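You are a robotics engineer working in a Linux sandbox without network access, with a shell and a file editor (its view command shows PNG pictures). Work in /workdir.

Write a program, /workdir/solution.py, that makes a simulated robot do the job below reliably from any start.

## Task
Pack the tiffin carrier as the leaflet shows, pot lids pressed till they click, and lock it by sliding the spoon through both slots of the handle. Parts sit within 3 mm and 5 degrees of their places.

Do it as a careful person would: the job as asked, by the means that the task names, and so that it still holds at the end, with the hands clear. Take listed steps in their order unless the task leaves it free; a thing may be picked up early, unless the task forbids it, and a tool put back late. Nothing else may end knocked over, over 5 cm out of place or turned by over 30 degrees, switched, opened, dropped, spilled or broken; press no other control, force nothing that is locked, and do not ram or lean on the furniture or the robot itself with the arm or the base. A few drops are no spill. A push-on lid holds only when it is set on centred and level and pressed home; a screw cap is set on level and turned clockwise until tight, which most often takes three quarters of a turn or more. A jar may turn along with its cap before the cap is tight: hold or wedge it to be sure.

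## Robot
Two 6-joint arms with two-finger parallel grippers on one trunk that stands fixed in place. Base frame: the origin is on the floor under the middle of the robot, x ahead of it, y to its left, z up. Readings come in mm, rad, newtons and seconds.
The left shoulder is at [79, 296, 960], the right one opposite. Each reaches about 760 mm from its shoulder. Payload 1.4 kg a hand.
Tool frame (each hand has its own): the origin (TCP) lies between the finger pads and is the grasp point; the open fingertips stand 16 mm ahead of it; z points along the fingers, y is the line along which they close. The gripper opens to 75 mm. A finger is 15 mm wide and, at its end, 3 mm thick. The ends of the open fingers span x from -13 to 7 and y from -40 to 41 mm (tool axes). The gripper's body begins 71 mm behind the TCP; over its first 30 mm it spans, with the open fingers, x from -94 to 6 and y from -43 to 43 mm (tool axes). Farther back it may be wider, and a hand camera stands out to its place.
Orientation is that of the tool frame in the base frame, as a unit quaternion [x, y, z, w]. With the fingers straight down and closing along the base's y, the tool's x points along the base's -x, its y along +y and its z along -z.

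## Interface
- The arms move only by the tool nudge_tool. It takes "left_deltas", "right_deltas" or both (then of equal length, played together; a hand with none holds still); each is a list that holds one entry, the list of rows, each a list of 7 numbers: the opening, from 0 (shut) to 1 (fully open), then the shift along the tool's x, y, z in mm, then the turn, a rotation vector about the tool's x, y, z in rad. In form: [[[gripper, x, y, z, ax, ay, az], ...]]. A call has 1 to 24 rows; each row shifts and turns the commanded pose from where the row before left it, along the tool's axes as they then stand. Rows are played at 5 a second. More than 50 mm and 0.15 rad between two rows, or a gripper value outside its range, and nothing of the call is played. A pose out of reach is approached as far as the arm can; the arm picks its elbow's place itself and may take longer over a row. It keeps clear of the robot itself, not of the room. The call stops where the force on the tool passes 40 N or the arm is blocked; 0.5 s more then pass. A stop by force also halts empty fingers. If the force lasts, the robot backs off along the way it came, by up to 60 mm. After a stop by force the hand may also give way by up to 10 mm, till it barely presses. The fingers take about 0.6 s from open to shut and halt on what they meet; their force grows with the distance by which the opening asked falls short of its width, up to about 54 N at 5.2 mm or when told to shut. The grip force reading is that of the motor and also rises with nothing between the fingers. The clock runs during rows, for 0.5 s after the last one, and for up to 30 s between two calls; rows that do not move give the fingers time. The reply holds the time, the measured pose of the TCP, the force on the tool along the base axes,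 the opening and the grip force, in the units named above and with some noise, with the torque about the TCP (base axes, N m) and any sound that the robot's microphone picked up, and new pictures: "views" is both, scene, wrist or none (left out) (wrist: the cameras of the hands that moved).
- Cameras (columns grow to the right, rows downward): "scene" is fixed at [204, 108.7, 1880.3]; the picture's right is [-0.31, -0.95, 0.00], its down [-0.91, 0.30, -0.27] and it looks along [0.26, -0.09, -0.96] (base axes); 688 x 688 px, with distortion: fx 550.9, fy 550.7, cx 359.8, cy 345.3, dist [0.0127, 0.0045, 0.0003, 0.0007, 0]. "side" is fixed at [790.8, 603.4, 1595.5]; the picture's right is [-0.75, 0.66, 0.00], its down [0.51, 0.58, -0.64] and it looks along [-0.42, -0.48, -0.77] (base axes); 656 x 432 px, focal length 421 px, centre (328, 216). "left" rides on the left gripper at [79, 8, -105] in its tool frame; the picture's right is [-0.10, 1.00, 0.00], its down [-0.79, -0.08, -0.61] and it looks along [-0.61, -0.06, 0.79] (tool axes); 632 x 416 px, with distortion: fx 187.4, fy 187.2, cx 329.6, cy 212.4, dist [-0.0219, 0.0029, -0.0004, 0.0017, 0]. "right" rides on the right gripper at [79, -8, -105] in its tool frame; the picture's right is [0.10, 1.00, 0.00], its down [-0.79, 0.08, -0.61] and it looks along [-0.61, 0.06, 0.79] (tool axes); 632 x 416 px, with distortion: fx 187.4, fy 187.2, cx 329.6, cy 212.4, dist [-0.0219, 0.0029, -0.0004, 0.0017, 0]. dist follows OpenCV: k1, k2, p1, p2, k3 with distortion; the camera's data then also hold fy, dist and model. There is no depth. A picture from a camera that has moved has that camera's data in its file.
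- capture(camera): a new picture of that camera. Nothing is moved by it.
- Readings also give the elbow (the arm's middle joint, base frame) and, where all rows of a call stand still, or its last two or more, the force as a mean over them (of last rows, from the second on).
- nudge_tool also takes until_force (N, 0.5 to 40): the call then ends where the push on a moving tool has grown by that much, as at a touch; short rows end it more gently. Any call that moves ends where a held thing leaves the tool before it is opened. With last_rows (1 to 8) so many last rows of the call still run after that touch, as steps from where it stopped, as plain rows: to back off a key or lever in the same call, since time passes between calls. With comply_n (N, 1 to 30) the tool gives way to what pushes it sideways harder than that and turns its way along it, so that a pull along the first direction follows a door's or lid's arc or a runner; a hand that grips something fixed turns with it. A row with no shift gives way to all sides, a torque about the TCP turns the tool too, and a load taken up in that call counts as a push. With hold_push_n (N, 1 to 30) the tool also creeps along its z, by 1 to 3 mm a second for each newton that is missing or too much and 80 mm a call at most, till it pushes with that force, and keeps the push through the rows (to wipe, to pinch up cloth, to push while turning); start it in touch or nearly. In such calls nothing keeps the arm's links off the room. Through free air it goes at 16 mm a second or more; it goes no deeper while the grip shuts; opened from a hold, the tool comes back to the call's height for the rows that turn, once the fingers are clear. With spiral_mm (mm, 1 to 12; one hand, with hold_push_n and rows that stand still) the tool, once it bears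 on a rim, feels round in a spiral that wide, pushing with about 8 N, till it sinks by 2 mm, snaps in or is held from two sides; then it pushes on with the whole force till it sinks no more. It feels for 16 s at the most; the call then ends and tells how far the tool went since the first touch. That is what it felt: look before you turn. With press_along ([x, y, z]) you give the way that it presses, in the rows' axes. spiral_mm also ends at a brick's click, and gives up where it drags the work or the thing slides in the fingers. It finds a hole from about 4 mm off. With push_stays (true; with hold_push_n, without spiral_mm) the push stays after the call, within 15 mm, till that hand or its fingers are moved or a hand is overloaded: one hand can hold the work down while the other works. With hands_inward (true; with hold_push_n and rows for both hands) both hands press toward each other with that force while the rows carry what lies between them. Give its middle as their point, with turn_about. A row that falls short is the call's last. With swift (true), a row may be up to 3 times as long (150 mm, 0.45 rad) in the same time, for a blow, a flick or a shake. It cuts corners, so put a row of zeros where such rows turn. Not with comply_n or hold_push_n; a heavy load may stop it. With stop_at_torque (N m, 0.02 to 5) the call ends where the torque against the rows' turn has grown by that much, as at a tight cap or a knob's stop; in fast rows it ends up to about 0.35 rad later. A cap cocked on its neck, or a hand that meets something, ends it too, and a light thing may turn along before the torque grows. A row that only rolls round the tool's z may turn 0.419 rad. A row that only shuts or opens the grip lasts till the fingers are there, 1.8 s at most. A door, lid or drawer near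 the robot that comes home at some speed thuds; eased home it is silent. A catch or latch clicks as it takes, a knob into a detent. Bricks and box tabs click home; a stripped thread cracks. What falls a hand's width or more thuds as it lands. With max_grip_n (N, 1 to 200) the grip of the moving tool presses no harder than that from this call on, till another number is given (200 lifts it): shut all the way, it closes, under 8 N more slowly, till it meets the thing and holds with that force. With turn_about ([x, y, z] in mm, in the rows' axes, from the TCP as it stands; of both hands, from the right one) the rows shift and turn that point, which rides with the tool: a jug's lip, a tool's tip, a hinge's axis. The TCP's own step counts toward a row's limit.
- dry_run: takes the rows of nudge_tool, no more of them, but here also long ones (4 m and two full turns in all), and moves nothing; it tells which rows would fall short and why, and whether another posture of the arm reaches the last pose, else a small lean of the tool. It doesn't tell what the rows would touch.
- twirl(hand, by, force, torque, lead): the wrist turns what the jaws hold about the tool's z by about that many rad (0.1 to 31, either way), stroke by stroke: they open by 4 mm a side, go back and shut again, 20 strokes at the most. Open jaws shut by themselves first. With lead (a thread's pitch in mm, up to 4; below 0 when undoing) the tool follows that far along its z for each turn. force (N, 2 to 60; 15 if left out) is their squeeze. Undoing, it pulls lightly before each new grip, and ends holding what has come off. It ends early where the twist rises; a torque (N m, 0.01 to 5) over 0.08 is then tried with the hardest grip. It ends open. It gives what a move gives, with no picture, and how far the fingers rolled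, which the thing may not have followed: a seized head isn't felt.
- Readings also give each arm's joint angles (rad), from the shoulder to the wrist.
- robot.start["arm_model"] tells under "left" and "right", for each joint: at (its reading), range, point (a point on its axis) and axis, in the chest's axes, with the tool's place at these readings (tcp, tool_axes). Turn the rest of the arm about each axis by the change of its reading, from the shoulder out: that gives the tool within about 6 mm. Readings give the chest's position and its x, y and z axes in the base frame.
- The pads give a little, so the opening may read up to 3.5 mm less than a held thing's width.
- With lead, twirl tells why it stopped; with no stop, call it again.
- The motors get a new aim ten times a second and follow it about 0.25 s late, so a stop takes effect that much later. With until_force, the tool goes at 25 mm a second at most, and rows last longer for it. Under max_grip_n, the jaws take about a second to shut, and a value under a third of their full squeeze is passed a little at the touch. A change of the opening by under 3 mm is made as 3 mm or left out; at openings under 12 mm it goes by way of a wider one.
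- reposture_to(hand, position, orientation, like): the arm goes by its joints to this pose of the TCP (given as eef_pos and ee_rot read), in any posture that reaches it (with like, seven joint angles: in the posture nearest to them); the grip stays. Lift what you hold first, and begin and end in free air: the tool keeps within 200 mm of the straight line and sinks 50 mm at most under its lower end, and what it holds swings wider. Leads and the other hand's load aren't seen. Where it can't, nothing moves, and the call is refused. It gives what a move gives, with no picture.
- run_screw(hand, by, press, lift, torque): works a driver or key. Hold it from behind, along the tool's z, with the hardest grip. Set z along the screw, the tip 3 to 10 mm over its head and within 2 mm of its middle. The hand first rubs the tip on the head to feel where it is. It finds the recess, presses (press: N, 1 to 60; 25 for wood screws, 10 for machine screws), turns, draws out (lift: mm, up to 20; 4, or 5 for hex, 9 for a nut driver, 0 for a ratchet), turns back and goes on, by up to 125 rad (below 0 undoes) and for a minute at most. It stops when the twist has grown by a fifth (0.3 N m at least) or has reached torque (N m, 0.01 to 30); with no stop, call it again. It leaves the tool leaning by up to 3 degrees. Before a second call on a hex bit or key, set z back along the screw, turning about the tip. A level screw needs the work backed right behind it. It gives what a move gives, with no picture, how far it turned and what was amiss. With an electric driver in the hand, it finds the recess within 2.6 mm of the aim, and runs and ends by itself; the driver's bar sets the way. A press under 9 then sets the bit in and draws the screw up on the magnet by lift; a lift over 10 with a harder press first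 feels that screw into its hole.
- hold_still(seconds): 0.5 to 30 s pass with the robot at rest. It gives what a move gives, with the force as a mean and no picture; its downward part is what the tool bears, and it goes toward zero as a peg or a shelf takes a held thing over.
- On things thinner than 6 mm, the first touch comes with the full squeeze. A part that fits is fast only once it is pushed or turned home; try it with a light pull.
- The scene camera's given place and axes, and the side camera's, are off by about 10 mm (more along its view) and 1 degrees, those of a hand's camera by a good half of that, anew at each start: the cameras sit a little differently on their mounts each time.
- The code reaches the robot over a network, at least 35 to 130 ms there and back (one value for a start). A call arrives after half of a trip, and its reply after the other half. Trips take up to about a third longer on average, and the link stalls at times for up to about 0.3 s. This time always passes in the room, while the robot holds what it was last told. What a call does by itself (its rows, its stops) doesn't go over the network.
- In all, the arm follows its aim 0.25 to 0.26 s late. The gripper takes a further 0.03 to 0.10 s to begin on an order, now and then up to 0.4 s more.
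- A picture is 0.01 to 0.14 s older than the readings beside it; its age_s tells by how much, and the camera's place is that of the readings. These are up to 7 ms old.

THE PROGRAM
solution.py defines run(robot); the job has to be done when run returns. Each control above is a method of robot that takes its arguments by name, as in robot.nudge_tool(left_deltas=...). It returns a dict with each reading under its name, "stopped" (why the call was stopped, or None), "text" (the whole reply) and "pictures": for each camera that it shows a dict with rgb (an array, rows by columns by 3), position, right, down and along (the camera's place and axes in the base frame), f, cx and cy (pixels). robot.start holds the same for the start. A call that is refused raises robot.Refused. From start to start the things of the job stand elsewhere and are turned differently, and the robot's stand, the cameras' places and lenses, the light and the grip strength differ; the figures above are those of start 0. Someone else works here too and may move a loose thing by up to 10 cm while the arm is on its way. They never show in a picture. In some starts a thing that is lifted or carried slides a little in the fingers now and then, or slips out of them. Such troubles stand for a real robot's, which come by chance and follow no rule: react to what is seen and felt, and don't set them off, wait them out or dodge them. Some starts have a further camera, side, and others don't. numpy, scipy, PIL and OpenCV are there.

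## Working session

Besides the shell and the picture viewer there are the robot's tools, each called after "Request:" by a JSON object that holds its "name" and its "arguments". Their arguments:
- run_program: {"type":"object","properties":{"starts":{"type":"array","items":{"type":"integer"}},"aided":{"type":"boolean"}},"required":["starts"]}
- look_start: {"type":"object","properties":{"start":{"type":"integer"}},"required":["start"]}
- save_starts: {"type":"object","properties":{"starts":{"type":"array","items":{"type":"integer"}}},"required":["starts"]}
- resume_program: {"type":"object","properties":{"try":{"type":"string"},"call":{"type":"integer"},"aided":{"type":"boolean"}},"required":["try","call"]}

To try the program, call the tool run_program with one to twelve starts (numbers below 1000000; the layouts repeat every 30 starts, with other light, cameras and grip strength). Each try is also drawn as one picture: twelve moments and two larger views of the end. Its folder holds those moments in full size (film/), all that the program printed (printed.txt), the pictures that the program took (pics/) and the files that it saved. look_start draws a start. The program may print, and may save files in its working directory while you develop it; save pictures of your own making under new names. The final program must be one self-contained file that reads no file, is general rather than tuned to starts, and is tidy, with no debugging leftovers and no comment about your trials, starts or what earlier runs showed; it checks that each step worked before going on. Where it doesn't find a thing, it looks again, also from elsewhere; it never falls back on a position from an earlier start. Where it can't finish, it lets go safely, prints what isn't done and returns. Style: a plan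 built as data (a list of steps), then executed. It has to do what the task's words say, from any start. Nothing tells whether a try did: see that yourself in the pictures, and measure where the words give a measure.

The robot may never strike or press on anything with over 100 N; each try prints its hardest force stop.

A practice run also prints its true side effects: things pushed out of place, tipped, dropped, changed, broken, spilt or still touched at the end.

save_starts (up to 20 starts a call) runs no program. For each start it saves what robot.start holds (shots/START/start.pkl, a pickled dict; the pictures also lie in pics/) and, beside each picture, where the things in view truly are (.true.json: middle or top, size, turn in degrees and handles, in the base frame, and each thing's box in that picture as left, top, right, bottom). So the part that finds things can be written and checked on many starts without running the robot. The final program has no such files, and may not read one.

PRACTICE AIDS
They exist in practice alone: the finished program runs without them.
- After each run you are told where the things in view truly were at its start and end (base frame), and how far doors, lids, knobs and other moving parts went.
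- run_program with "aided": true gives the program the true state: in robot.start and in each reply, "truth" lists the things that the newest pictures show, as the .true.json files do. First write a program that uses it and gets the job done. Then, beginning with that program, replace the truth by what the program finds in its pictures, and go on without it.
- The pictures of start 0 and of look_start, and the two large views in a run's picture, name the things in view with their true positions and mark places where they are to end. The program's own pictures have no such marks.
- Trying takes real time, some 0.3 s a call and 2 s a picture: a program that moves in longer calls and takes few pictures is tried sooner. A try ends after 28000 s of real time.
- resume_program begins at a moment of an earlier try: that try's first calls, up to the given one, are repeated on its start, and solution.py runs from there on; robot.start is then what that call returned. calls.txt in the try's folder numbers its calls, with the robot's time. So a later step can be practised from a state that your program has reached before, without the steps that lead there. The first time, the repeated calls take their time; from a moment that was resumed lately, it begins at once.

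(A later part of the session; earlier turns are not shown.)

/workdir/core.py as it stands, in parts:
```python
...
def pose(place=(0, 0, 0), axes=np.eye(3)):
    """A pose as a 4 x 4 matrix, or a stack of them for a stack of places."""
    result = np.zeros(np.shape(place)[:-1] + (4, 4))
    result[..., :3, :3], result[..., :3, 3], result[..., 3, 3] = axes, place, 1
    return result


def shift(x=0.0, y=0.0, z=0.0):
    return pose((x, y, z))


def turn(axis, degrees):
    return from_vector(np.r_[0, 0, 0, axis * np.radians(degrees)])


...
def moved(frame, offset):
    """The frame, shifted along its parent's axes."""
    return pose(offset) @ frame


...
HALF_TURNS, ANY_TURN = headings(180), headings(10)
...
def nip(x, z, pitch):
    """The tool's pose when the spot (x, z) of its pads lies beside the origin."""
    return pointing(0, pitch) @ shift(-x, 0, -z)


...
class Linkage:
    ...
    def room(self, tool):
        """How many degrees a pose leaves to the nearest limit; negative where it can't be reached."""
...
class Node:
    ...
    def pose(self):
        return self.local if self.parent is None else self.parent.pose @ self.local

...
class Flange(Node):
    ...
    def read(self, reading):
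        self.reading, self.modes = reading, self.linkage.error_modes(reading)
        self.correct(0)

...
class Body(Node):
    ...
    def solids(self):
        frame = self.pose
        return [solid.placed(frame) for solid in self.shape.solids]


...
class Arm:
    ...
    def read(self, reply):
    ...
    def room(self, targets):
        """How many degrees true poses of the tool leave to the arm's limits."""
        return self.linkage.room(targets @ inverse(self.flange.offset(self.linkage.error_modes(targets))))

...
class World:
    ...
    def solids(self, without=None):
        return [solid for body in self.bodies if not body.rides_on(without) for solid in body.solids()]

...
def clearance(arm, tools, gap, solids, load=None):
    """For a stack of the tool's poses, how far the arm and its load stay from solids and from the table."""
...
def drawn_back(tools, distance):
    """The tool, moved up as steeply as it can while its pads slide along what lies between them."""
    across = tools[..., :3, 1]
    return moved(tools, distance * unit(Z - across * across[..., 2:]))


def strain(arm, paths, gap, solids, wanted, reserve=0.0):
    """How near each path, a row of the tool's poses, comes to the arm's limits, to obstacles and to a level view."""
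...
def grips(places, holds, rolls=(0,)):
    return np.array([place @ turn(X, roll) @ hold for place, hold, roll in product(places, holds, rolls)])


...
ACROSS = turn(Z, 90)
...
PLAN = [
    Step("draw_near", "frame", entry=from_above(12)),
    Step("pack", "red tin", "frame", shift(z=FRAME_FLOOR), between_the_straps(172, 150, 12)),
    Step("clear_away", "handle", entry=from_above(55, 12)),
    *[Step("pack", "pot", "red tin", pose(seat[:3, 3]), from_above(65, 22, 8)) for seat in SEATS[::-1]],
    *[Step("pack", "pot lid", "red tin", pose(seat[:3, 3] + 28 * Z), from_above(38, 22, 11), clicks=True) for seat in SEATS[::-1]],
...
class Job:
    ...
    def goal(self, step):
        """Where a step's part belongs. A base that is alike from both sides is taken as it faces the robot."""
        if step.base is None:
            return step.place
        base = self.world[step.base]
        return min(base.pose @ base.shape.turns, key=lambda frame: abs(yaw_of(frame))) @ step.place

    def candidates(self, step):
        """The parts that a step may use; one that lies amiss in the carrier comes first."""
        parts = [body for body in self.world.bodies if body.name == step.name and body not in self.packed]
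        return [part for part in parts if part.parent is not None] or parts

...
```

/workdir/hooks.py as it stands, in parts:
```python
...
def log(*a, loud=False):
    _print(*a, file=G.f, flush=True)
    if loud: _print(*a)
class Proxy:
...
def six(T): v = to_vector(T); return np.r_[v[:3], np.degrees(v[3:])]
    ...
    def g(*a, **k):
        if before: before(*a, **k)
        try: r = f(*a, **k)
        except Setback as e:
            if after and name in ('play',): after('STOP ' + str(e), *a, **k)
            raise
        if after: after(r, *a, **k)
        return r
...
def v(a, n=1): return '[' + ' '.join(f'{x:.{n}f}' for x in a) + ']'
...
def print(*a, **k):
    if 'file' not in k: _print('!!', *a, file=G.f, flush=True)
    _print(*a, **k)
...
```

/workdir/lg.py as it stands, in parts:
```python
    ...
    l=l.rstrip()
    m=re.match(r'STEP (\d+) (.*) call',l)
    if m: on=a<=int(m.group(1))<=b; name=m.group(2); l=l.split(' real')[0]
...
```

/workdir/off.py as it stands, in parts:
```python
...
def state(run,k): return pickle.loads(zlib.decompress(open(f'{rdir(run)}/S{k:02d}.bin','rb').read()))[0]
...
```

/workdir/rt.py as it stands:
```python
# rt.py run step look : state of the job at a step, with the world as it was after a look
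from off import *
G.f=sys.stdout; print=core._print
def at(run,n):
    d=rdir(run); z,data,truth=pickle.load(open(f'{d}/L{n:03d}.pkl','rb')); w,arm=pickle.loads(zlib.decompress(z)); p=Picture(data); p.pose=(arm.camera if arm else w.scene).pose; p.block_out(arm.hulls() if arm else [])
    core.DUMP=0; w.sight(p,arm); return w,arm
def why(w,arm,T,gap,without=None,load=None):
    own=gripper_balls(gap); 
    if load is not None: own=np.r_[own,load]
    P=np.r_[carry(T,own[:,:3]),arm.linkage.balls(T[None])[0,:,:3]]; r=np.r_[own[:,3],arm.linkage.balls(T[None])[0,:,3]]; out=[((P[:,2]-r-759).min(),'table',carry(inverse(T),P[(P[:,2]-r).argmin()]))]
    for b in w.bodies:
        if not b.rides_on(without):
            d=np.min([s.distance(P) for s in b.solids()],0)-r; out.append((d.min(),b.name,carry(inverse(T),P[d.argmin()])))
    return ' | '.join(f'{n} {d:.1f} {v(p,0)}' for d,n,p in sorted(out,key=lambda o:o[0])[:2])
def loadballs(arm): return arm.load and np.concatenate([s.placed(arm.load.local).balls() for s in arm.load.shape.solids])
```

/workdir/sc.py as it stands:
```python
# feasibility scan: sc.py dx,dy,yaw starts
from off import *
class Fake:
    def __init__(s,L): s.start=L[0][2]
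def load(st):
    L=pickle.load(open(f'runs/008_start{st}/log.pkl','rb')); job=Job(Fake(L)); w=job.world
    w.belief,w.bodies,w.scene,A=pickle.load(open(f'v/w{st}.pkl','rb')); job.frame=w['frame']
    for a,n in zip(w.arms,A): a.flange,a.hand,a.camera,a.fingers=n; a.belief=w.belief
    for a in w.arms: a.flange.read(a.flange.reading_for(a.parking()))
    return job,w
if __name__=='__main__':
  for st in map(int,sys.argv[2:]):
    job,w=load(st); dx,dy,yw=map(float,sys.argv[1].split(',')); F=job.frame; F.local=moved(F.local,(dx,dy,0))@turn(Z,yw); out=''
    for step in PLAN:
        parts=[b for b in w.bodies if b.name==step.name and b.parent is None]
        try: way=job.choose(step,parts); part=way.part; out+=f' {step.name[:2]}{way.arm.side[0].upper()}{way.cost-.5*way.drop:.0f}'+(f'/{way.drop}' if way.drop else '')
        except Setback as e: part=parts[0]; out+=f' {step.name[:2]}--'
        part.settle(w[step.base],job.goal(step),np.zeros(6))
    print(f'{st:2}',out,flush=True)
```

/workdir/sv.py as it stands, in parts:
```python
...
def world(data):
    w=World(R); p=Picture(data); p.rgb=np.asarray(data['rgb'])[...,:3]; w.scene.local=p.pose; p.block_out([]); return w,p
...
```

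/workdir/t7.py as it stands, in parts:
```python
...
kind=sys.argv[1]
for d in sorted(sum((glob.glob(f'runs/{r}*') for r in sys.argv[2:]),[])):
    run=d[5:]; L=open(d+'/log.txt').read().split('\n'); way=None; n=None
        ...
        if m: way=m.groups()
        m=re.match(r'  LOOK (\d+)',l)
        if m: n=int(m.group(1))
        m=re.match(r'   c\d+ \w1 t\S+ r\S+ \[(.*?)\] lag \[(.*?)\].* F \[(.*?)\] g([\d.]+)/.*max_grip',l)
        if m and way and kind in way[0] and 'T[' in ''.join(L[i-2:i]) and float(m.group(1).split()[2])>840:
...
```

```bash
cd /workdir; grep -h " X \|^X " runs/039*/log.txt | sort | uniq -c; for s in 35 37 92 95 122 142; do echo == $s; grep -E "^ ?D p" runs/039_start$s/log.txt | sed 's/  */ /g' | cut -c1-120; done | awk '{print}' | head -120
```

```text
      6 X p10h2 row 1 steps farther than a row can; nothing moved
      1 X p10h2 tumbled
      1 X p45h2 tumbled
      1 X p45h4 missed
      5 X p45h4 row 1 steps farther than a row can; nothing moved
      1 X p45h4 the orange laddoo is not where it was
      1 X p45h4 the right arm was stopped: stopped in row 7 (right hand): the held thing left the tool; the commanded pose is now the measured one
      1 X p45h4 tumbled
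      1 X p45h6 the right arm was stopped: stopped in row 1 (right hand): the held thing left the tool; the commanded pose is now the measured one
      1 X p45h6 the right arm was stopped: stopped in row 3 (right hand): the held thing left the tool; the commanded pose is now the measured one
      6 X t0y12 row 1 steps farther than a row can; nothing moved
      6 X t10y0 row 1 steps farther than a row can; nothing moved
      6 X t5y12 row 1 steps farther than a row can; nothing moved
== 35
D p45h0 miss [-0.4 1.1 -0.5] pre [ 520. -368. 794. 0. 1.] post [ 520. -366. 777. 0. 0.] gap 36.7
D p45h0 miss [-0.8 0.8 -0.8] pre [ 516. -364. 796. 0. 0.] post [ 516. -364. 777. 0. 0.] gap 36.4
D p45h0 miss [-0.6 -0.1 0.3] pre [ 518. -367. 794. 0. 1.] post [ 518. -367. 777. 0. 0.] gap 35.8
D p45h0 miss [-0.1 -0.4 -0.0] pre [ 517. -367. 792. 0. 1.] post [ 517. -367. 777. 0. 0.] gap 35.8
D p45h2 miss [1.1 0.2 0.4] pre [ 520. -369. 795. 0. 1.] post [ 520. -368. 777. 0. 0.] gap 36.4
D p45h2 miss [0.5 0.1 -0.7] pre [ 520. -368. 792. 0. 1.] post [ 522. -367. 777. 1. 0.] gap 35.6
D p45h2 miss [0.4 0.3 1.0] pre [ 519. -367. 795. 2. 1.] post [ 519. -367. 777. 2. 0.] gap 35.8
D p45h2 miss [-0.1 0.4 0.6] pre [ 519. -367. 793. 1. 0.] post [ 516. -368. 777. -17. 0.] gap 35.8
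D p10h2 miss [0.4 -0.6 -0.6] pre [ 522. -436. 795. 1. 0.] post [ 522. -437. 777. 0. 0.] gap 36.7
D p10h2 miss [-0.1 0.1 0.4] pre [ 517. -437. 796. 0. 0.] post [ 517. -437. 777. 0. 0.] gap 36.7
D p45h4 miss [-0.6 0.7 -0.3] pre [ 589. -370. 792. -1. 0.] post [ 589. -369. 777. 0. 0.] gap 34.7
D p45h4 miss [-1.1 1.0 -0.1] pre [ 591. -370. 794. -1. 1.] post [ 591. -370. 777. -1. 0.] gap 32.5
D p45h4 miss [-0.8 1.0 -0.5] pre [ 589. -370. 794. -2. 1.] post [ 589. -370. 777. -2. 0.] gap 34.2
D p45h6 miss [0.6 -0.1 0.9] pre [ 593. -368. 793. -2. 0.] post [ 593. -368. 777. -2. 0.] gap 34.7
D p45h6 miss [-1.4 0.1 -0.2] pre [ 588. -369. 796. -2. 0.] post [ 588. -368. 777. -2. 0.] gap 33.3
== 37
D p45h0 miss [-0.2 -0.4 0.6] pre [ 518. -336. 795. 0. 0.] post [ 517. -336. 777. 0. 0.] gap 36.9
D p45h0 miss [0.8 -0.8 -0.3] pre [ 520. -339. 793. 1. 1.] post [ 520. -339. 777. 1. 0.] gap 37.2
D p45h0 miss [-0.3 0.9 0.8] pre [ 518. -337. 795. 1. 0.] post [ 517. -337. 777. 1. 0.] gap 36.9
D p45h0 miss [-0.4 0.3 -0.4] pre [ 519. -337. 792. 1. 1.] post [ 519. -337. 777. 1. 0.] gap 37.2
D p45h2 miss [-0.2 -0.1 0.4] pre [ 518. -338. 793. 1. 1.] post [ 518. -338. 777. 1. 0.] gap 36.9
D p45h2 miss [-0.4 -1.0 0.1] pre [ 519. -337. 794. 1. 1.] post [ 518. -336. 777. 1. 0.] gap 36.7
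D p45h2 miss [-1.2 0.4 0.6] pre [ 519. -338. 793. 1. 1.] post [ 519. -337. 777. 2. 0.] gap 36.7
D p45h2 miss [-0.3 -0.4 0.2] pre [ 518. -338. 795. 2. 0.] post [ 518. -338. 777. 2. 0.] gap 36.7
D p10h2 miss [-0.2 -0.3 -1.2] pre [ 520. -265. 794. 0. 0.] post [ 520. -265. 777. 0. 0.] gap 36.4
D p10h2 miss [0.4 0.8 0.7] pre [ 519. -268. 795. 0. 0.] post [ 519. -268. 777. 0. 0.] gap 36.7
D p45h4 miss [0.3 0.3 -1.1] pre [ 589. -335. 795. 0. 1.] post [ 589. -335. 777. 0. 0.] gap 35.4
D p45h4 miss [-0.4 -0.3 -0.2] pre [ 588. -336. 793. 0. 0.] post [ 551. -353. 776. -127. 125.] gap 35.6
== 92
D p45h0 miss [-0.5 -0.1 0.7] pre [ 469. -367. 794. 0. 0.] post [ 469. -366. 777. 1. 0.] gap 36.6
D p45h0 miss [-0.1 0.7 0.0] pre [ 471. -367. 795. 1. 0.] post [ 471. -367. 777. 1. 0.] gap 36.3
D p45h0 miss [-0.2 -0.0 -0.4] pre [ 469. -366. 795. 3. 2.] post [ 469. -366. 777. 3. 0.] gap 35.7
D p45h0 miss [-0.4 -0.6 -0.0] pre [ 470. -368. 792. 3. 0.] post [ 470. -368. 777. 3. 0.] gap 35.7
D p45h2 miss [0.5 0.7 0.5] pre [ 467. -368. 794. 3. 0.] post [ 467. -368. 777. 3. 0.] gap 36.3
D p45h2 miss [0.6 0.2 0.9] pre [ 470. -366. 795. 3. 1.] post [ 469. -366. 777. 3. 0.] gap 35.4
D p45h2 miss [-0.9 -0.3 0.4] pre [ 469. -369. 794. 4. 1.] post [ 468. -368. 777. 4. 0.] gap 36.0
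D p45h2 miss [-0.2 1.4 0.1] pre [ 467. -368. 794. 4. 0.] post [ 467. -368. 777. 4. 0.] gap 36.6
D p10h2 miss [-0.3 -0.0 0.9] pre [ 470. -435. 793. 1. 0.] post [ 470. -436. 777. 1. 0.] gap 36.6
D p10h2 miss [-0.7 -1.1 0.5] pre [ 470. -436. 794. 2. 1.] post [ 475. -446. 778. 2. 40.] gap 36.6
== 95
D p45h0 miss [0.8 -0.1 0.6] pre [ 521. -367. 795. 0. 1.] post [ 521. -367. 777. 0. 0.] gap 36.5
D p45h0 miss [-1.2 -0.5 -0.5] pre [ 519. -368. 793. 0. 0.] post [ 519. -367. 777. 0. 0.] gap 36.4
D p45h0 miss [-0.2 -0.2 0.2] pre [ 517. -368. 794. 0. 0.] post [ 517. -368. 777. 0. 0.] gap 36.9
D p45h0 miss [0.7 0.7 0.4] pre [ 519. -369. 796. 0. 0.] post [ 519. -369. 777. 0. 0.] gap 36.0
D p45h2 miss [0.3 0.5 -0.9] pre [ 518. -367. 792. -1. 0.] post [ 518. -367. 777. -1. 0.] gap 35.6
D p45h2 miss [-0.1 -0.8 1.1] pre [ 516. -371. 792. -1. 1.] post [ 516. -371. 777. -1. 0.] gap 35.8
D p45h2 miss [-1.1 -0.4 0.2] pre [ 520. -369. 793. -1. 0.] post [ 520. -368. 777. -1. 0.] gap 36.5
D p45h2 miss [-0.7 -0.6 -0.6] pre [ 515. -367. 794. -1. 1.] post [ 515. -367. 777. -1. 0.] gap 36.4
D p10h2 miss [0.9 0.0 -0.7] pre [ 520. -435. 795. 0. 0.] post [ 521. -436. 777. 0. 0.] gap 37.1
D p10h2 miss [0.2 -0.1 0.8] pre [ 520. -437. 798. 1. 1.] post [ 520. -437. 777. 1. 0.] gap 36.9
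D p45h4 miss [1.3 -0.3 -0.5] pre [ 590. -368. 795. 0. 0.] post [ 589. -368. 777. 0. 0.] gap 35.6
D p45h4 miss [0.4 0.5 1.0] pre [ 591. -366. 798. 0. 0.] post [ 591. -366. 777. 0. 0.] gap 36.2
D p45h4 miss [-0.7 -0.2 -0.5] pre [ 586. -365. 791. 0. 0.] post [ 586. -365. 777. 0. 0.] gap 35.5
D p45h6 miss [0.9 0.1 1.1] pre [ 588. -367. 795. 0. 0.] post [ 588. -366. 777. 0. 0.] gap 34.9
D p45h6 miss [0.4 0.2 0.3] pre [ 587. -368. 794. 0. 0.] post [ 588. -368. 777. 0. 0.] gap 34.0
D p45h6 miss [0.3 0.3 1.0] pre [ 589. -367. 796. 0. 0.] post [ 590. -367. 777. 0. 0.] gap 34.7
== 122
D p45h0 miss [-0.3 -0.4 0.0] pre [ 469. -367. 794. 0. 1.] post [ 467. -368. 777. -5. 0.] gap 36.5
D p45h0 miss [-0.0 0.5 0.7] pre [ 470. -368. 795. -5. 0.] post [ 469. -367. 777. -5. 0.] gap 36.5
D p45h0 miss [-0.5 0.7 -0.2] pre [ 469. -366. 793. -6. 0.] post [ 469. -366. 777. -6. 0.] gap 36.8
D p45h0 miss [-0.9 -0.2 -0.5] pre [ 467. -368. 793. -7. 0.] post [ 467. -367. 777. -7. 0.] gap 37.2
D p45h2 miss [-0.2 0.1 -0.2] pre [ 469. -369. 795. -7. 0.] post [ 469. -368. 777. -7. 0.] gap 36.8
D p45h2 miss [0.5 -0.1 0.3] pre [ 469. -369. 795. -7. 1.] post [ 469. -369. 777. -7. 0.] gap 35.5
D p45h2 miss [-1.3 0.4 -0.4] pre [ 468. -368. 792. -8. 0.] post [ 469. -368. 777. -8. 0.] gap 35.9
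D p45h2 miss [-0.7 -0.6 0.4] pre [ 470. -369. 795. -8. 1.] post [ 469. -368. 777. -8. 0.] gap 36.3
D p10h2 miss [-0.4 -0.2 -0.7] pre [ 471. -437. 794. 0. 0.] post [ 471. -437. 777. 0. 0.] gap 36.5
D p10h2 miss [-0.4 -0.0 1.1] pre [ 469. -435. 795. 1. 1.] post [ 468. -434. 777. 1. 0.] gap 36.5
D p45h4 miss [1.0 -0.1 -0.2] pre [ 540. -366. 795. -1. 0.] post [ 540. -365. 777. 0. 0.] gap 35.1
D p45h4 miss [-0.1 -1.1 -0.3] pre [ 540. -367. 795. 0. 0.] post [ 540. -367. 777. 0. 0.] gap 35.3
D p45h4 miss [-0.6 0.1 -0.2] pre [ 538. -368. 796. -1. 1.] post [ 538. -368. 777. -1. 0.] gap 32.8
D p45h6 miss [0.9 -0.5 -0.9] pre [ 539. -364. 792. -2. 0.] post [ 539. -364. 777. -2. 0.] gap 33.6
D p45h6 miss [0.3 -0.6 0.8] pre [ 540. -368. 796. -1. 0.] post [ 540. -368. 777. -1. 0.] gap 34.6
D p45h6 miss [-0.1 0.3 0.2] pre [ 538. -366. 794. -2. 0.] post [ 538. -366. 777. -2. 0.] gap 34.0
== 142
D p45h0 miss [0.1 0.4 0.3] pre [ 468. -338. 795. 0. 0.] post [ 468. -337. 777. 0. 0.] gap 37.4
D p45h0 miss [-0.1 0.8 -0.1] pre [ 469. -339. 793. 0. 1.] post [ 469. -339. 777. 0. 0.] gap 37.2
D p45h0 miss [-0.1 0.8 0.7] pre [ 469. -338. 794. 0. 0.] post [ 469. -337. 777. 0. 0.] gap 37.1
D p45h0 miss [-0.3 1.3 0.5] pre [ 469. -338. 793. 0. 1.] post [ 469. -338. 777. 0. 0.] gap 36.9
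D p45h2 miss [-0.4 0.1 -0.0] pre [ 469. -338. 794. 0. 0.] post [ 468. -338. 777. 0. 0.] gap 36.6
D p45h2 miss [-0.1 -0.2 -0.7] pre [ 471. -337. 794. 0. 0.] post [ 471. -337. 777. 0. 0.] gap 36.6
D p45h2 miss [-0.4 -0.4 -1.1] pre [ 469. -338. 795. 0. 0.] post [ 437. -363. 776. -82. 125.] gap 36.6
D p45h2 miss [0.0 0.4 0.3] pre [ 470. -268. 794. 0. 0.] post [ 470. -268. 777. 0. 0.] gap 36.4
D p10h2 miss [-0.3 -0.1 -0.3] pre [ 541. -337. 794. 0. 0.] post [ 540. -337. 777. 0. 0.] gap 36.9
D p10h2 miss [-0.9 -0.4 -0.7] pre [ 541. -337. 794. 0. 0.] post [ 540. -337. 777. 1. 0.] gap 36.7
D p45h4 miss [-0.4 0.3 0.8] pre [ 538. -267. 793. 0. 0.] post [ 538. -267. 777. 0. 0.] gap 32.5
D p45h4 miss [0.2 -0.5 0.8] pre [ 539. -269. 794. 0. 0.] post [ 539. -269. 777. 0. 0.] gap 35.4
D p45h4 miss [0.3 -0.0 0.3] pre [ 539. -269. 793. -1. 0.] post [ 539. -269. 777. -1. 0.] gap 35.4
```

```bash
cd /workdir && export OMP_NUM_THREADS=1 && cat > t11.py <<'E'
from rt import *
import re
for d in sorted(sum((glob.glob(f'runs/{r}*') for r in sys.argv[1:]),[])):
    run=d[5:]; L=open(d+'/log.txt').read().split('\n'); way=None; n=None; step=None
    for i,l in enumerate(L):
        m=re.match(r'STEP (\d+)',l)
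        if m: step=int(m[1])
        m=re.match(r' WAY (.*) (left|right) cost ([\d.]+) drop (\d+).* put (h-?\d+ p-?\d+ r-?\d+) grip \[(.*)\]',l)
        if m: way=m.groups()
        m=re.match(r'  LOOK (\d+)',l)
        if m: n=int(m.group(1))
        m=re.match(r'   c\d+ \w1 t\S+ r\S+ \[(.*?)\] lag \[(.*?)\].* F \[(.*?)\] g([\d.]+)/.*max_grip',l)
        if m and way and way[0]=='roll' and 'T[' in ''.join(L[i-2:i]) and float(m.group(1).split()[2])>860:
            prev=[x for x in L[i-3:i] if x.startswith('   c') and 'creep' not in x][-1]
            p=re.match(r'   c\d+ \w+ t\S+ r\S+ \[(.*?)\] lag \[(.*?)\].* F \[(.*?)\] g([\d.]+)/.*T\[(\S+) (\S+) (\S+) y(\S+) t(\d+)',prev)
            try: w,arm=at(run,n)
            except Exception: continue
            f=lambda s:np.array(s.split(),float); T=pose(f(p.group(1)),arm.pose[:3,:3])
            fr=[x for x in L[i:i+14] if x.startswith('  FRAME')]
            if not fr: continue
            post=np.array(re.findall(r'T\[(\S+) (\S+) (\S+) y(\S+) t(\d+)',fr[0].split('| roll')[-1]) or [[0]*5],float)
            pre=np.array(p.groups()[4:],float); post=post[np.argmin(np.linalg.norm(post[:,:2]-pre[:2],axis=1))]
            dd=post-pre; gy=f(way[5])[1]
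            print(run.replace('_start',':'),step,'d'+way[3],way[4],'gy%.0f'%gy,'tilt%d'%pre[4],'fall%d'%-dd[2],'move',dd[:2],'yaw%d'%((dd[3]+90)%180-90),'t%d'%post[4],'|',why(w,arm,T,float(m.group(4)),arm.load))
E
timeout 550 python3 t11.py 033 034 037 2>&1 | sort -k2,2n -s | cut -c1-190; sed -n '/^def tin_shape/,/^def /p' src/s2_parts.py; grep -n "^TIN_" src/s2_parts.py
```

```text
034:120 17 d8 h74 p40 r-11 gy6 tilt10 fall9 move [ 2. -1.] yaw2 t1 | yellow tin 2.3 [6 14 16] | frame 5.4 [10 0 -120]
034:121 17 d12 h67 p40 r-6 gy6 tilt1 fall11 move [-1. -2.] yaw0 t1 | yellow tin 5.3 [1 -21 -35] | frame 9.0 [5 43 -85]
034:122 17 d8 h90 p31 r-5 gy8 tilt1 fall9 move [ 0. -1.] yaw1 t1 | yellow tin 6.6 [6 14 16] | frame 16.0 [-81 17 -49]
034:123 17 d8 h73 p45 r-11 gy5 tilt5 fall7 move [ 2. -1.] yaw-1 t1 | yellow tin 1.1 [-0 -22 -42] | frame 4.2 [5 43 -85]
034:133 17 d12 h68 p39 r-5 gy6 tilt1 fall11 move [1. 0.] yaw0 t1 | yellow tin 4.3 [1 -21 -35] | frame 8.0 [5 43 -85]
034:142 17 d16 h76 p34 r-1 gy7 tilt1 fall17 move [1. 1.] yaw0 t1 | yellow tin 3.9 [3 -19 -24] | frame 14.5 [5 43 -85]
034:145 17 d8 h75 p40 r-9 gy6 tilt0 fall8 move [0. 0.] yaw0 t1 | yellow tin 3.7 [6 14 16] | frame 7.0 [10 -0 -120]
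037:150 17 d8 h72 p40 r-10 gy-0 tilt9 fall7 move [ 2. -1.] yaw2 t1 | yellow tin 4.4 [6 14 16] | frame 4.7 [5 43 -85]
037:151 17 d12 h73 p41 r-5 gy6 tilt4 fall12 move [1. 0.] yaw6 t54 | yellow tin 3.8 [1 -21 -35] | frame 5.2 [5 43 -85]
037:153 17 d8 h75 p44 r-15 gy5 tilt14 fall6 move [ 1. -1.] yaw-1 t1 | yellow tin 0.8 [6 14 16] | frame 1.3 [0 0 -120]
037:154 17 d8 h75 p30 r-6 gy8 tilt6 fall9 move [ 0. -1.] yaw4 t1 | yellow tin 5.4 [2 -19 -28] | frame 12.1 [-81 16 -49]
037:159 17 d8 h76 p44 r-10 gy5 tilt10 fall8 move [ 1. -1.] yaw0 t1 | yellow tin 1.8 [-0 -22 -42] | frame 3.5 [5 43 -85]
037:160 17 d8 h74 p45 r-11 gy5 tilt11 fall9 move [ 1. -1.] yaw4 t1 | frame 2.2 [5 43 -85] | yellow tin 3.3 [-0 -22 -42]
037:163 17 d8 h71 p35 r-6 gy7 tilt6 fall8 move [2. 0.] yaw1 t1 | yellow tin 3.0 [1 -21 -35] | frame 12.7 [5 43 -85]
034:120 18 d8 h75 p40 r-1 gy-0 tilt1 fall9 move [0. 0.] yaw0 t1 | frame 4.0 [-3 -7 -75] | yellow tin 6.2 [6 -14 16]
034:121 18 d8 h67 p35 r-1 gy-5 tilt1 fall7 move [ 0. -1.] yaw0 t1 | yellow tin 4.5 [6 14 16] | frame 5.4 [-3 -7 -75]
034:122 18 d8 h90 p31 r0 gy-4 tilt2 fall9 move [0. 1.] yaw0 t1 | yellow tin 5.4 [6 14 16] | roll 7.9 [6 -14 16]
034:133 18 d8 h68 p39 r0 gy-0 tilt1 fall9 move [0. 1.] yaw-1 t1 | yellow tin 7.0 [6 14 16] | frame 7.4 [-3 7 -75]
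034:142 18 d8 h77 p29 r-0 gy-10 tilt1 fall8 move [0. 0.] yaw0 t1 | yellow tin 5.8 [6 14 16] | frame 7.5 [-3 -7 -75]
034:145 18 d8 h75 p40 r1 gy-0 tilt1 fall9 move [1. 1.] yaw0 t1 | frame 6.3 [-3 7 -75] | roll 7.2 [6 -14 16]
037:150 18 d8 h72 p41 r1 gy-0 tilt1 fall7 move [0. 0.] yaw0 t1 | yellow tin 4.6 [6 -14 16] | frame 5.7 [-3 7 -75]
037:151 18 d8 h73 p41 r1 gy6 tilt1 fall8 move [0. 0.] yaw0 t1 | yellow tin 4.7 [6 -14 16] | frame 5.2 [10 -0 -120]
037:153 18 d8 h75 p44 r-4 gy5 tilt5 fall10 move [ 2. -1.] yaw0 t1 | frame 5.4 [-3 -7 -75] | yellow tin 5.9 [6 14 16]
037:154 18 d8 h75 p25 r-1 gy-15 tilt1 fall0 move [0. 0.] yaw0 t1 | yellow tin 6.7 [6 -14 16] | frame 7.8 [-3 -7 -75]
037:159 18 d8 h76 p44 r-5 gy5 tilt5 fall9 move [2. 0.] yaw1 t1 | yellow tin 5.0 [6 14 16] | frame 5.9 [-3 7 -75]
037:160 18 d8 h74 p45 r-1 gy5 tilt1 fall6 move [1. 1.] yaw0 t1 | yellow tin 3.9 [6 14 16] | frame 4.1 [0 0 -120]
037:163 18 d8 h71 p35 r-1 gy-5 tilt1 fall7 move [0. 0.] yaw0 t1 | yellow tin 4.1 [6 14 16] | frame 5.8 [-3 7 -75]
034:120 19 d16 h75 p36 r-1 gy7 tilt1 fall14 move [0. 0.] yaw0 t1 | yellow tin 2.6 [2 19 -28] | roll 10.1 [6 -14 16]
034:121 19 d12 h67 p30 r-1 gy8 tilt1 fall13 move [0. 0.] yaw0 t1 | yellow tin 3.6 [-24 16 -8] | roll 10.4 [6 -14 16]
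034:122 19 d8 h90 p16 r0 gy-1 tilt2 fall11 move [0. 0.] yaw0 t1 | yellow tin 3.1 [-30 17 -16] | frame 4.4 [-81 -17 -49]
034:123 19 d16 h73 p40 r-1 gy6 tilt1 fall15 move [0. 0.] yaw0 t1 | yellow tin 1.9 [2 19 -28] | frame 6.7 [5 -43 -85]
034:133 19 d12 h68 p29 r0 gy8 tilt1 fall11 move [0. 0.] yaw0 t1 | yellow tin 3.1 [2 20 -28] | roll 10.9 [6 -14 16]
034:142 19 d12 h77 p25 r-0 gy3 tilt1 fall13 move [ 0. -1.] yaw0 t1 | yellow tin 3.2 [3 19 -24] | roll 9.8 [6 -14 16]
034:145 19 d16 h75 p35 r1 gy7 tilt1 fall18 move [0. 0.] yaw0 t1 | yellow tin 4.8 [3 19 -24] | roll 11.6 [6 -14 16]
037:150 19 d21 h72 p41 r1 gy6 tilt1 fall20 move [-1.  0.] yaw0 t1 | yellow tin 5.0 [3 18 -24] | frame 6.7 [5 -43 -85]
037:151 19 d12 h73 p31 r1 gy8 tilt1 fall12 move [-1.  0.] yaw0 t1 | yellow tin 3.5 [2 19 -28] | roll 9.7 [6 -14 16]
037:153 19 d21 h75 p45 r1 gy5 tilt1 fall19 move [0. 0.] yaw0 t1 | yellow tin 2.5 [2 19 -28] | frame 3.1 [5 -43 -85]
037:154 19 d8 h75 p15 r-1 gy-1 tilt1 fall0 move [0. 0.] yaw0 t1 | yellow tin 3.5 [-30 16 -16] | frame 3.5 [-83 -17 -56]
037:159 19 d21 h76 p39 r0 gy6 tilt1 fall21 move [0. 0.] yaw0 t1 | yellow tin 4.1 [3 19 -24] | frame 8.8 [5 -43 -85]
037:160 19 d16 h74 p40 r-1 gy6 tilt1 fall16 move [0. 0.] yaw0 t1 | yellow tin 2.8 [2 19 -28] | frame 6.7 [5 -43 -85]
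037:163 19 d12 h71 p30 r-1 gy8 tilt2 fall13 move [0. 0.] yaw0 t1 | yellow tin 3.8 [2 19 -28] | roll 9.8 [6 -14 16]
def tin_shape(colour):
    shape = Shape(60, headings(6, 180), STILL if colour == "red" else HALF_TURNS, slack=0.5)
    for radius, z in (TIN_RADIUS, TIN_HEIGHT), (TIN_BORE, TIN_HEIGHT), (TIN_RADIUS, 34.3), (TIN_RADIUS, 12.3):
        shape.circle(shift(z=z), radius)
    shape.plain = len(shape.points)
    shape.rod((0, 0, 12), (0, 0, 54), TIN_RADIUS)
    shape.tube(TIN_BORE, TIN_RADIUS, 6, TIN_HEIGHT)
    shape.tube(0, 61, 0, TIN_FLOOR)
    shape.tube(58, 62, TIN_FLOOR, 7)
    for side in HALF_TURNS:
        for x, y, z in (17.4, 75.8, 50), (15, 73.3, 50), (17.4, 75.8, 40.2):
            shape.path(carry(side, [(-x, 65, z), (-x, y, z), (x, y, z), (x, 65, z)]), spacing=1.8)
        shape.box((-17.5, 73.2, 40), (17.5, 76, 50), side)
        shape.box((-17.5, 65, 40), (-15, 76, 50), side)
        shape.box((15, 65, 40), (17.5, 76, 50), side)
    if colour == "red":
        for seat in SEATS:
            shape.circle(seat @ shift(z=4.4), 22.2)
    if colour == "yellow":
        for x in -51, -17, 17, 51:
            shape.box((x - 1.2, -28, TIN_FLOOR), (x + 1.2, 28, 10))
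    shape.paint("steel", ring(64.5, TIN_HEIGHT), ring(73, TIN_HEIGHT))
    return shape


def pot_shape():
7:TIN_RADIUS, TIN_BORE, TIN_HEIGHT, TIN_FLOOR, TIN_PITCH = 66.0, 62.9, 56.0, 3.4, 50.0
9:TIN_BAND = ring(TIN_RADIUS, 23, 24)
```

```bash
cd /workdir && export OMP_NUM_THREADS=1 && cat t3.py; cat sc3.py | head -40; cat rt.py | head -50; ls runs/037_start151 | grep "^S"
```

```text
from sc3 import *
from rt import why
H0=HANDLING['roll']
for run in sys.argv[1:]:
    run,k=run.split(':'); k=int(k)
    job=state(run,k); w=job.world; print(run,v(six(job.frame.pose)))
    for a in 0,5,10:
        out=''
        for d in 8,12,16,21,26,32:
            HANDLING['roll']=replace(H0,drops=((d,0),),slant=0,tilts=tuple(shift(z=10.3)@turn(Y,s*a)@shift(z=-10.3) for s in (-1,1)))
            try: way=job.choose(PLAN[k]); t=detail(job,PLAN[k],way); out+=f' | d{d} c{way.cost:.0f} '+t.split('> ')[1].split(' ',1)[1]
            except Setback: out+=' | --'
        print('  ',a,out)
# offline: rehearsal and dry plan with routes on saved worlds
from sc import *
import time
G.f=sys.stdout; print=core._print
def detail(job,step,way):
    H=HANDLING[step.name]; a=way.arm; T=way.origin@way.grip; P=moved(job.goal(step)@way.put_turn@way.grip,way.drop*Z); w=job.world
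    c=lambda T,g,wo:clearance(a,T[None],g,w.solids(wo))[0]
    return f'{step.name[:7]} {a.side[0]} c{way.cost:.0f} d{way.drop} {describe(T)} r{a.room(T[None])[0]:.0f} c{c(T,H.width+H.spare,None):.0f} > {describe(P)} r{a.room(P[None])[0]:.0f} c{c(P,H.width+H.release,way.part):.1f}'
def jump(arm,T): arm.flange.read(arm.flange.reading_for(T))
def trav(w,arm,T):
    try: r=route(arm,T,w.solids(arm.load)); s=str([round(float(c)) for _,c in r])
    except Setback as e: s='NOWAY'
    jump(arm,T); return s
def move(job,step,whim):
    w=job.world; job.way=way=job.choose(step); arm,part=way.arm,way.part; H=HANDLING[step.name]; txt=detail(job,step,way)
    for a in w.arms:
        if a is not arm: txt+=' park'*(trav(w,a,a.parking())=='NOWAY')
    part.local=job.homes[part]=way.origin; T=part.pose@way.grip; r1=trav(w,arm,drawn_back(T,55)); jump(arm,T); part.settle(arm.hand,part.pose,np.zeros(6)); arm.load=part; arm.gap=H.width; jump(arm,moved(T,H.lift*Z))
    r2=trav(w,arm,job.holding_at(way,step,step.entry[0])); P=job.holding_at(way,step,(0,0,0))
    part.settle(step.base and w[step.base],job.goal(step)@way.put_turn,np.zeros(6)); arm.load=None; arm.gap=H.width+H.release; jump(arm,drawn_back(P,30))
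    if VERB or way.cost-.5*way.drop>14 or 'NOWAY' in r1+r2 or 'park' in txt or step.base is None: print('  ',txt,r1,r2)
Job.move=move; VERB=os.environ.get('V')
if __name__=="__main__":
  for st in map(int,sys.argv[1:]):
    job,w=load(st); job.first_places={job.frame:job.frame.pose}; job.homes={}; print('START',st,v(job.frame.pose[:2,3],0))
    for step in PLAN:
        try: getattr(job,step.action)(step,0)
        except Setback as e: print('  ',e); p=job.candidates(step)[0]; p.settle(w[step.base],job.goal(step),np.zeros(6)); job.packed.append(p)
# rt.py run step look : state of the job at a step, with the world as it was after a look
from off import *
G.f=sys.stdout; print=core._print
def at(run,n):
    d=rdir(run); z,data,truth=pickle.load(open(f'{d}/L{n:03d}.pkl','rb')); w,arm=pickle.loads(zlib.decompress(z)); p=Picture(data); p.pose=(arm.camera if arm else w.scene).pose; p.block_out(arm.hulls() if arm else [])
    core.DUMP=0; w.sight(p,arm); return w,arm
def why(w,arm,T,gap,without=None,load=None):
    own=gripper_balls(gap); 
    if load is not None: own=np.r_[own,load]
    P=np.r_[carry(T,own[:,:3]),arm.linkage.balls(T[None])[0,:,:3]]; r=np.r_[own[:,3],arm.linkage.balls(T[None])[0,:,3]]; out=[((P[:,2]-r-759).min(),'table',carry(inverse(T),P[(P[:,2]-r).argmin()]))]
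    for b in w.bodies:
        if not b.rides_on(without):
            d=np.min([s.distance(P) for s in b.solids()],0)-r; out.append((d.min(),b.name,carry(inverse(T),P[d.argmin()])))
    return ' | '.join(f'{n} {d:.1f} {v(p,0)}' for d,n,p in sorted(out,key=lambda o:o[0])[:2])
def loadballs(arm): return arm.load and np.concatenate([s.placed(arm.load.local).balls() for s in arm.load.shape.solids])
S00.bin
S01.bin
S02.bin
S03.bin
S04.bin
S05.bin
S06.bin
S07.bin
S08.bin
S09.bin
S10.bin
S11.bin
S12.bin
S13.bin
S14.bin
S15.bin
S16.bin
S17.bin
S18.bin
S19.bin
S20.bin
S21.bin
S22.bin
S23.bin
```

```bash
cd /workdir && export OMP_NUM_THREADS=1 && cat > t12.py <<'E'
from sc3 import *
from rt import why
def table(job,k,arm,drops=(8,12,16,21,26,32)):
    w=job.world; step=PLAN[k]; goal=job.goal(step); part=job.candidates(step)[0]; S=w.solids(part)
    Y=list(range(-18,19,6)); P=list(range(-10,61,5))
    g=grips([shift(0,y,10.3)@ACROSS for y in Y],[nip(2.5,13,p) for p in P])
    for a in 0,2.5,5:
        T=np.array([way@shift(z=10.3)@turn(Y_,s)@shift(z=-10.3) for way in HALF_TURNS for s in sorted({-a,a})]); out=''; last=None
        for d in drops:
            low=moved(goal@T[:,None]@g,d*Z)
            c=strain(arm,np.stack([low,drawn_back(low,30),moved(low,(65-d)*Z)],2),25,S,2)
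            if np.isfinite(c.min()):
                i=c.argmin(); t=low.reshape(-1,4,4)[i]; out+=f' | d{d} c{c.min():.0f} y{Y[i%len(g)//len(P)]} p{P[i%len(P)]} {arm.room(t[None])[0]:.0f}/{clearance(arm,t[None],25,S)[0]:.1f}'
                if d==21: last=why(w,arm,t,25,part)
            else: out+=' | --'
        if out.count('--')<len(drops): print('  ',arm.side[0],a,out,'\n        ',last if a==0 else '')
Y_=np.array([0,1.,0])
for run in sys.argv[1:]:
    run,k=run.split(':'); k=int(k); job=state(run,k); print(run,v(six(job.frame.pose),0))
    for arm in job.world.arms[::-1]: table(job,k,arm)
E
python3 t12.py 037_start{150,151,153,154,159,160,163}:17 | grep -v '^ *$'
```

```text
037_start150 [504 62 759 -0 0 -18]
   r 0  | d8 c51 y18 p45 13/-3.0 | d12 c20 y18 p45 12/-0.7 | d16 c9 y18 p45 11/2.2 | d21 c7 y18 p45 11/4.7 | d26 c6 y18 p45 10/6.6 | d32 c6 y12 p45 11/3.3 
         yellow tin 4.7 [3 -19 -24] | frame 6.6 [5 43 -85]
   r 2.5  | d8 c23 y18 p45 15/-1.3 | d12 c9 y18 p45 15/1.0 | d16 c5 y18 p45 14/3.7 | d21 c4 y18 p45 13/6.1 | d26 c4 y18 p45 13/6.7 | d32 c3 y18 p45 12/7.8 
   r 5  | d8 c10 y18 p45 18/0.4 | d12 c5 y18 p45 18/2.7 | d16 c3 y18 p45 17/5.2 | d21 c2 y18 p45 16/7.0 | d26 c2 y18 p45 16/7.4 | d32 c2 y18 p45 15/7.9 
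037_start151 [556 -40 759 -0 -0 163]
   r 0  | d8 c49 y18 p45 16/-3.0 | d12 c18 y18 p45 16/-0.7 | d16 c7 y18 p45 15/2.2 | d21 c5 y18 p45 14/4.7 | d26 c4 y18 p45 13/5.9 | d32 c4 y18 p45 12/7.2 
         yellow tin 4.7 [3 -19 -24] | frame 5.8 [5 43 -85]
   r 2.5  | d8 c12 y18 p40 13/1.1 | d12 c8 y12 p40 14/2.4 | d16 c4 y18 p45 19/3.7 | d21 c3 y18 p45 18/5.9 | d26 c3 y18 p45 17/5.9 | d32 c3 y18 p45 16/6.9 
   r 5  | d8 c5 y18 p40 17/2.9 | d12 c4 y12 p40 18/4.0 | d16 c3 y12 p40 17/5.8 | d21 c3 y18 p45 22/6.2 | d26 c2 y18 p45 21/6.4 | d32 c2 y12 p40 14/9.4 
037_start153 [540 44 759 -0 -0 -14]
   r 0  | d8 c94 y6 p55 11/-10.1 | d12 c94 y6 p55 11/-10.1 | d16 c89 y18 p60 15/-7.1 | d21 c89 y18 p60 14/-7.1 | d26 c89 y18 p60 14/-7.1 | d32 c89 y18 p60 13/-7.1 
         frame -7.1 [5 43 -85] | yellow tin -3.2 [1 -21 -35]
   r 2.5  | d8 c90 y18 p55 11/-7.8 | d12 c85 y18 p55 11/-5.4 | d16 c45 y18 p55 10/-2.6 | d21 c45 y18 p55 9/-2.6 | d26 c45 y18 p55 9/-2.6 | d32 c35 y18 p55 8/-2.0 
   r 5  | d8 c84 y18 p55 14/-6.3 | d12 c77 y18 p55 14/-3.9 | d16 c40 y18 p55 13/-2.5 | d21 c40 y18 p55 12/-2.5 | d26 c40 y18 p55 12/-2.5 | d32 c34 y18 p55 11/-2.1 
037_start154 [523 -83 759 -0 0 165]
   r 0  | d8 c5 y12 p30 22/1.9 | d12 c3 y12 p30 21/3.3 | d16 c2 y12 p35 27/3.8 | d21 c1 y12 p35 26/5.9 | d26 c1 y6 p35 26/7.3 | d32 c0 y6 p35 25/9.5 
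         yellow tin 5.9 [3 -18 -20] | frame 14.7 [5 43 -85]
   r 2.5  | d8 c2 y12 p30 26/3.6 | d12 c1 y12 p30 25/5.1 | d16 c1 y6 p30 26/5.6 | d21 c1 y12 p35 30/7.1 | d26 c0 y6 p35 30/8.5 | d32 c0 y6 p35 29/10.2 
   r 5  | d8 c1 y12 p30 30/5.2 | d12 c1 y12 p30 30/6.4 | d16 c0 y6 p30 30/7.0 | d21 c0 y6 p30 29/8.7 | d26 c0 y6 p30 28/10.0 | d32 c0 y0 p30 28/10.5 
037_start159 [554 -26 759 0 0 166]
   r 0  | d8 c93 y18 p55 13/-9.2 | d12 c88 y18 p55 13/-6.9 | d16 c68 y18 p55 12/-3.6 | d21 c57 y18 p55 12/-3.2 | d26 c57 y18 p55 11/-3.2 | d32 c57 y18 p55 10/-3.2 
         frame -3.2 [5 43 -85] | yellow tin 0.1 [1 -21 -35]
   r 2.5  | d8 c87 y12 p50 11/-6.3 | d12 c83 y12 p50 10/-4.0 | d16 c56 y18 p55 16/-3.2 | d21 c56 y18 p55 15/-3.2 | d26 c56 y18 p55 14/-3.2 | d32 c45 y18 p55 13/-2.7 
   r 5  | d8 c54 y18 p50 13/-3.1 | d12 c16 y18 p50 12/-0.1 | d16 c10 y18 p50 12/2.0 | d21 c10 y18 p50 11/2.0 | d26 c9 y18 p50 10/2.3 | d32 c8 y18 p50 9/3.1 
037_start160 [554 66 759 0 -0 -16]
   r 0  | d8 c92 y6 p50 11/-8.8 | d12 c89 y18 p55 15/-7.0 | d16 c84 y18 p55 15/-4.1 | d21 c84 y18 p55 14/-4.1 | d26 c84 y18 p55 13/-4.1 | d32 c84 y18 p55 12/-4.1 
         frame -4.1 [5 43 -85] | yellow tin -0.1 [1 -21 -35]
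   r 2.5  | d8 c85 y18 p50 11/-4.9 | d12 c32 y18 p50 11/-1.7 | d16 c16 y18 p50 10/0.6 | d21 c15 y18 p50 10/1.0 | d26 c15 y18 p50 9/1.1 | d32 c15 y18 p50 8/1.1 
   r 5  | d8 c56 y18 p50 14/-3.2 | d12 c17 y18 p50 14/-0.2 | d16 c12 y18 p50 13/1.0 | d21 c12 y18 p50 13/1.0 | d26 c11 y18 p50 12/1.2 | d32 c10 y18 p50 11/1.9 
037_start163 [553 -89 759 -0 0 161]
   r 0  | d8 c19 y18 p40 17/-1.0 | d12 c7 y18 p40 16/1.4 | d16 c5 y18 p40 15/3.3 | d21 c3 y12 p40 16/4.9 | d26 c2 y12 p40 15/7.1 | d32 c2 y6 p40 15/7.6 
         yellow tin 4.9 [3 -18 -20] | frame 7.2 [5 43 -85]
   r 2.5  | d8 c7 y18 p35 14/2.8 | d12 c3 y18 p40 20/3.2 | d16 c2 y18 p40 19/4.9 | d21 c2 y12 p40 20/6.2 | d26 c1 y12 p40 19/8.2 | d32 c1 y12 p40 18/8.9 
   r 5  | d8 c3 y18 p35 18/4.7 | d12 c2 y18 p40 24/4.9 | d16 c1 y18 p40 23/6.3 | d21 c1 y12 p40 24/7.5 | d26 c1 y12 p40 23/8.6 | d32 c1 y12 p40 22/9.6 
```

```bash
cd /workdir; cat extra036.py | tail -12 | cut -c1-250; tail -12 runs/036_start*/printed.txt | head -70; diff <(grep -n '"roll"' -A2 src_old10/s9*.py) <(grep -n '"roll"' -A2 src/s9*.py)
```

```text
        t1 = min(part.shape.turns, key=lambda t: -arm.room((home @ t @ g)[None])[0])
        step = Step('pack', 'roll', None, home, from_above(28))
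        job.way = way = Way(0, arm, part, part.pose @ t0, g, shift(z=10.3) @ turn(Y, a) @ shift(z=-10.3) @ t1, d)
        try:
            job.lost = []; job.take(way, step); job.put(way, step); post = tr(part); e = carry(part.pose, np.array([0, 0, 10.3])) - G.est
            log('D', a, d, 'sl %.2f' % G.sl, 't%d>%d' % (G.pre[4], post[4]), v(post[:2] - G.pre[:2], 0), 'e%.1f' % e[0], 'y%.0f' % ((post[3] - G.pre[3] + 90) % 180 - 90), loud=True)
        except Setback as e:
            log('D', a, d, e, loud=True)
            try: job.free_hand()
            except Setback: pass
    job.way = None; job.finish()
def square(b): return min(b.pose @ HALF_TURNS, key=lambda f: abs(yaw_of(f)))
1,3c1,3
< 52:    "roll": Handling(grips([shift(0, y, 10.3) @ ACROSS for y in range(-12, 13, 6)],
< 53-                           [nip(2.5, 13, pitch) for pitch in range(0, 51, 5)], (-20, -10, -5, 0, 5, 10, 20)),
< 54-                     21, shut=(25.6, 19.55), force=1.5, spare=11, skid=0.8, slant=25,
---
> 53:    "roll": Handling(grips([shift(0, y, 10.3) @ ACROSS for y in range(-12, 13, 6)], [nip(2.5, 13, pitch) for pitch in range(0, 51, 5)]),
> 54-                     21, shut=(25.6, 19.55), force=1.5, spare=11, tilts=ROLL_TILTS, slant=25,
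> 55-                     drops=((0, 0), (4, 0.5), (8, 1), (12, 2), (16, 3), (21, 5), (26, 9))),tail: option used in invalid context -- 1
```

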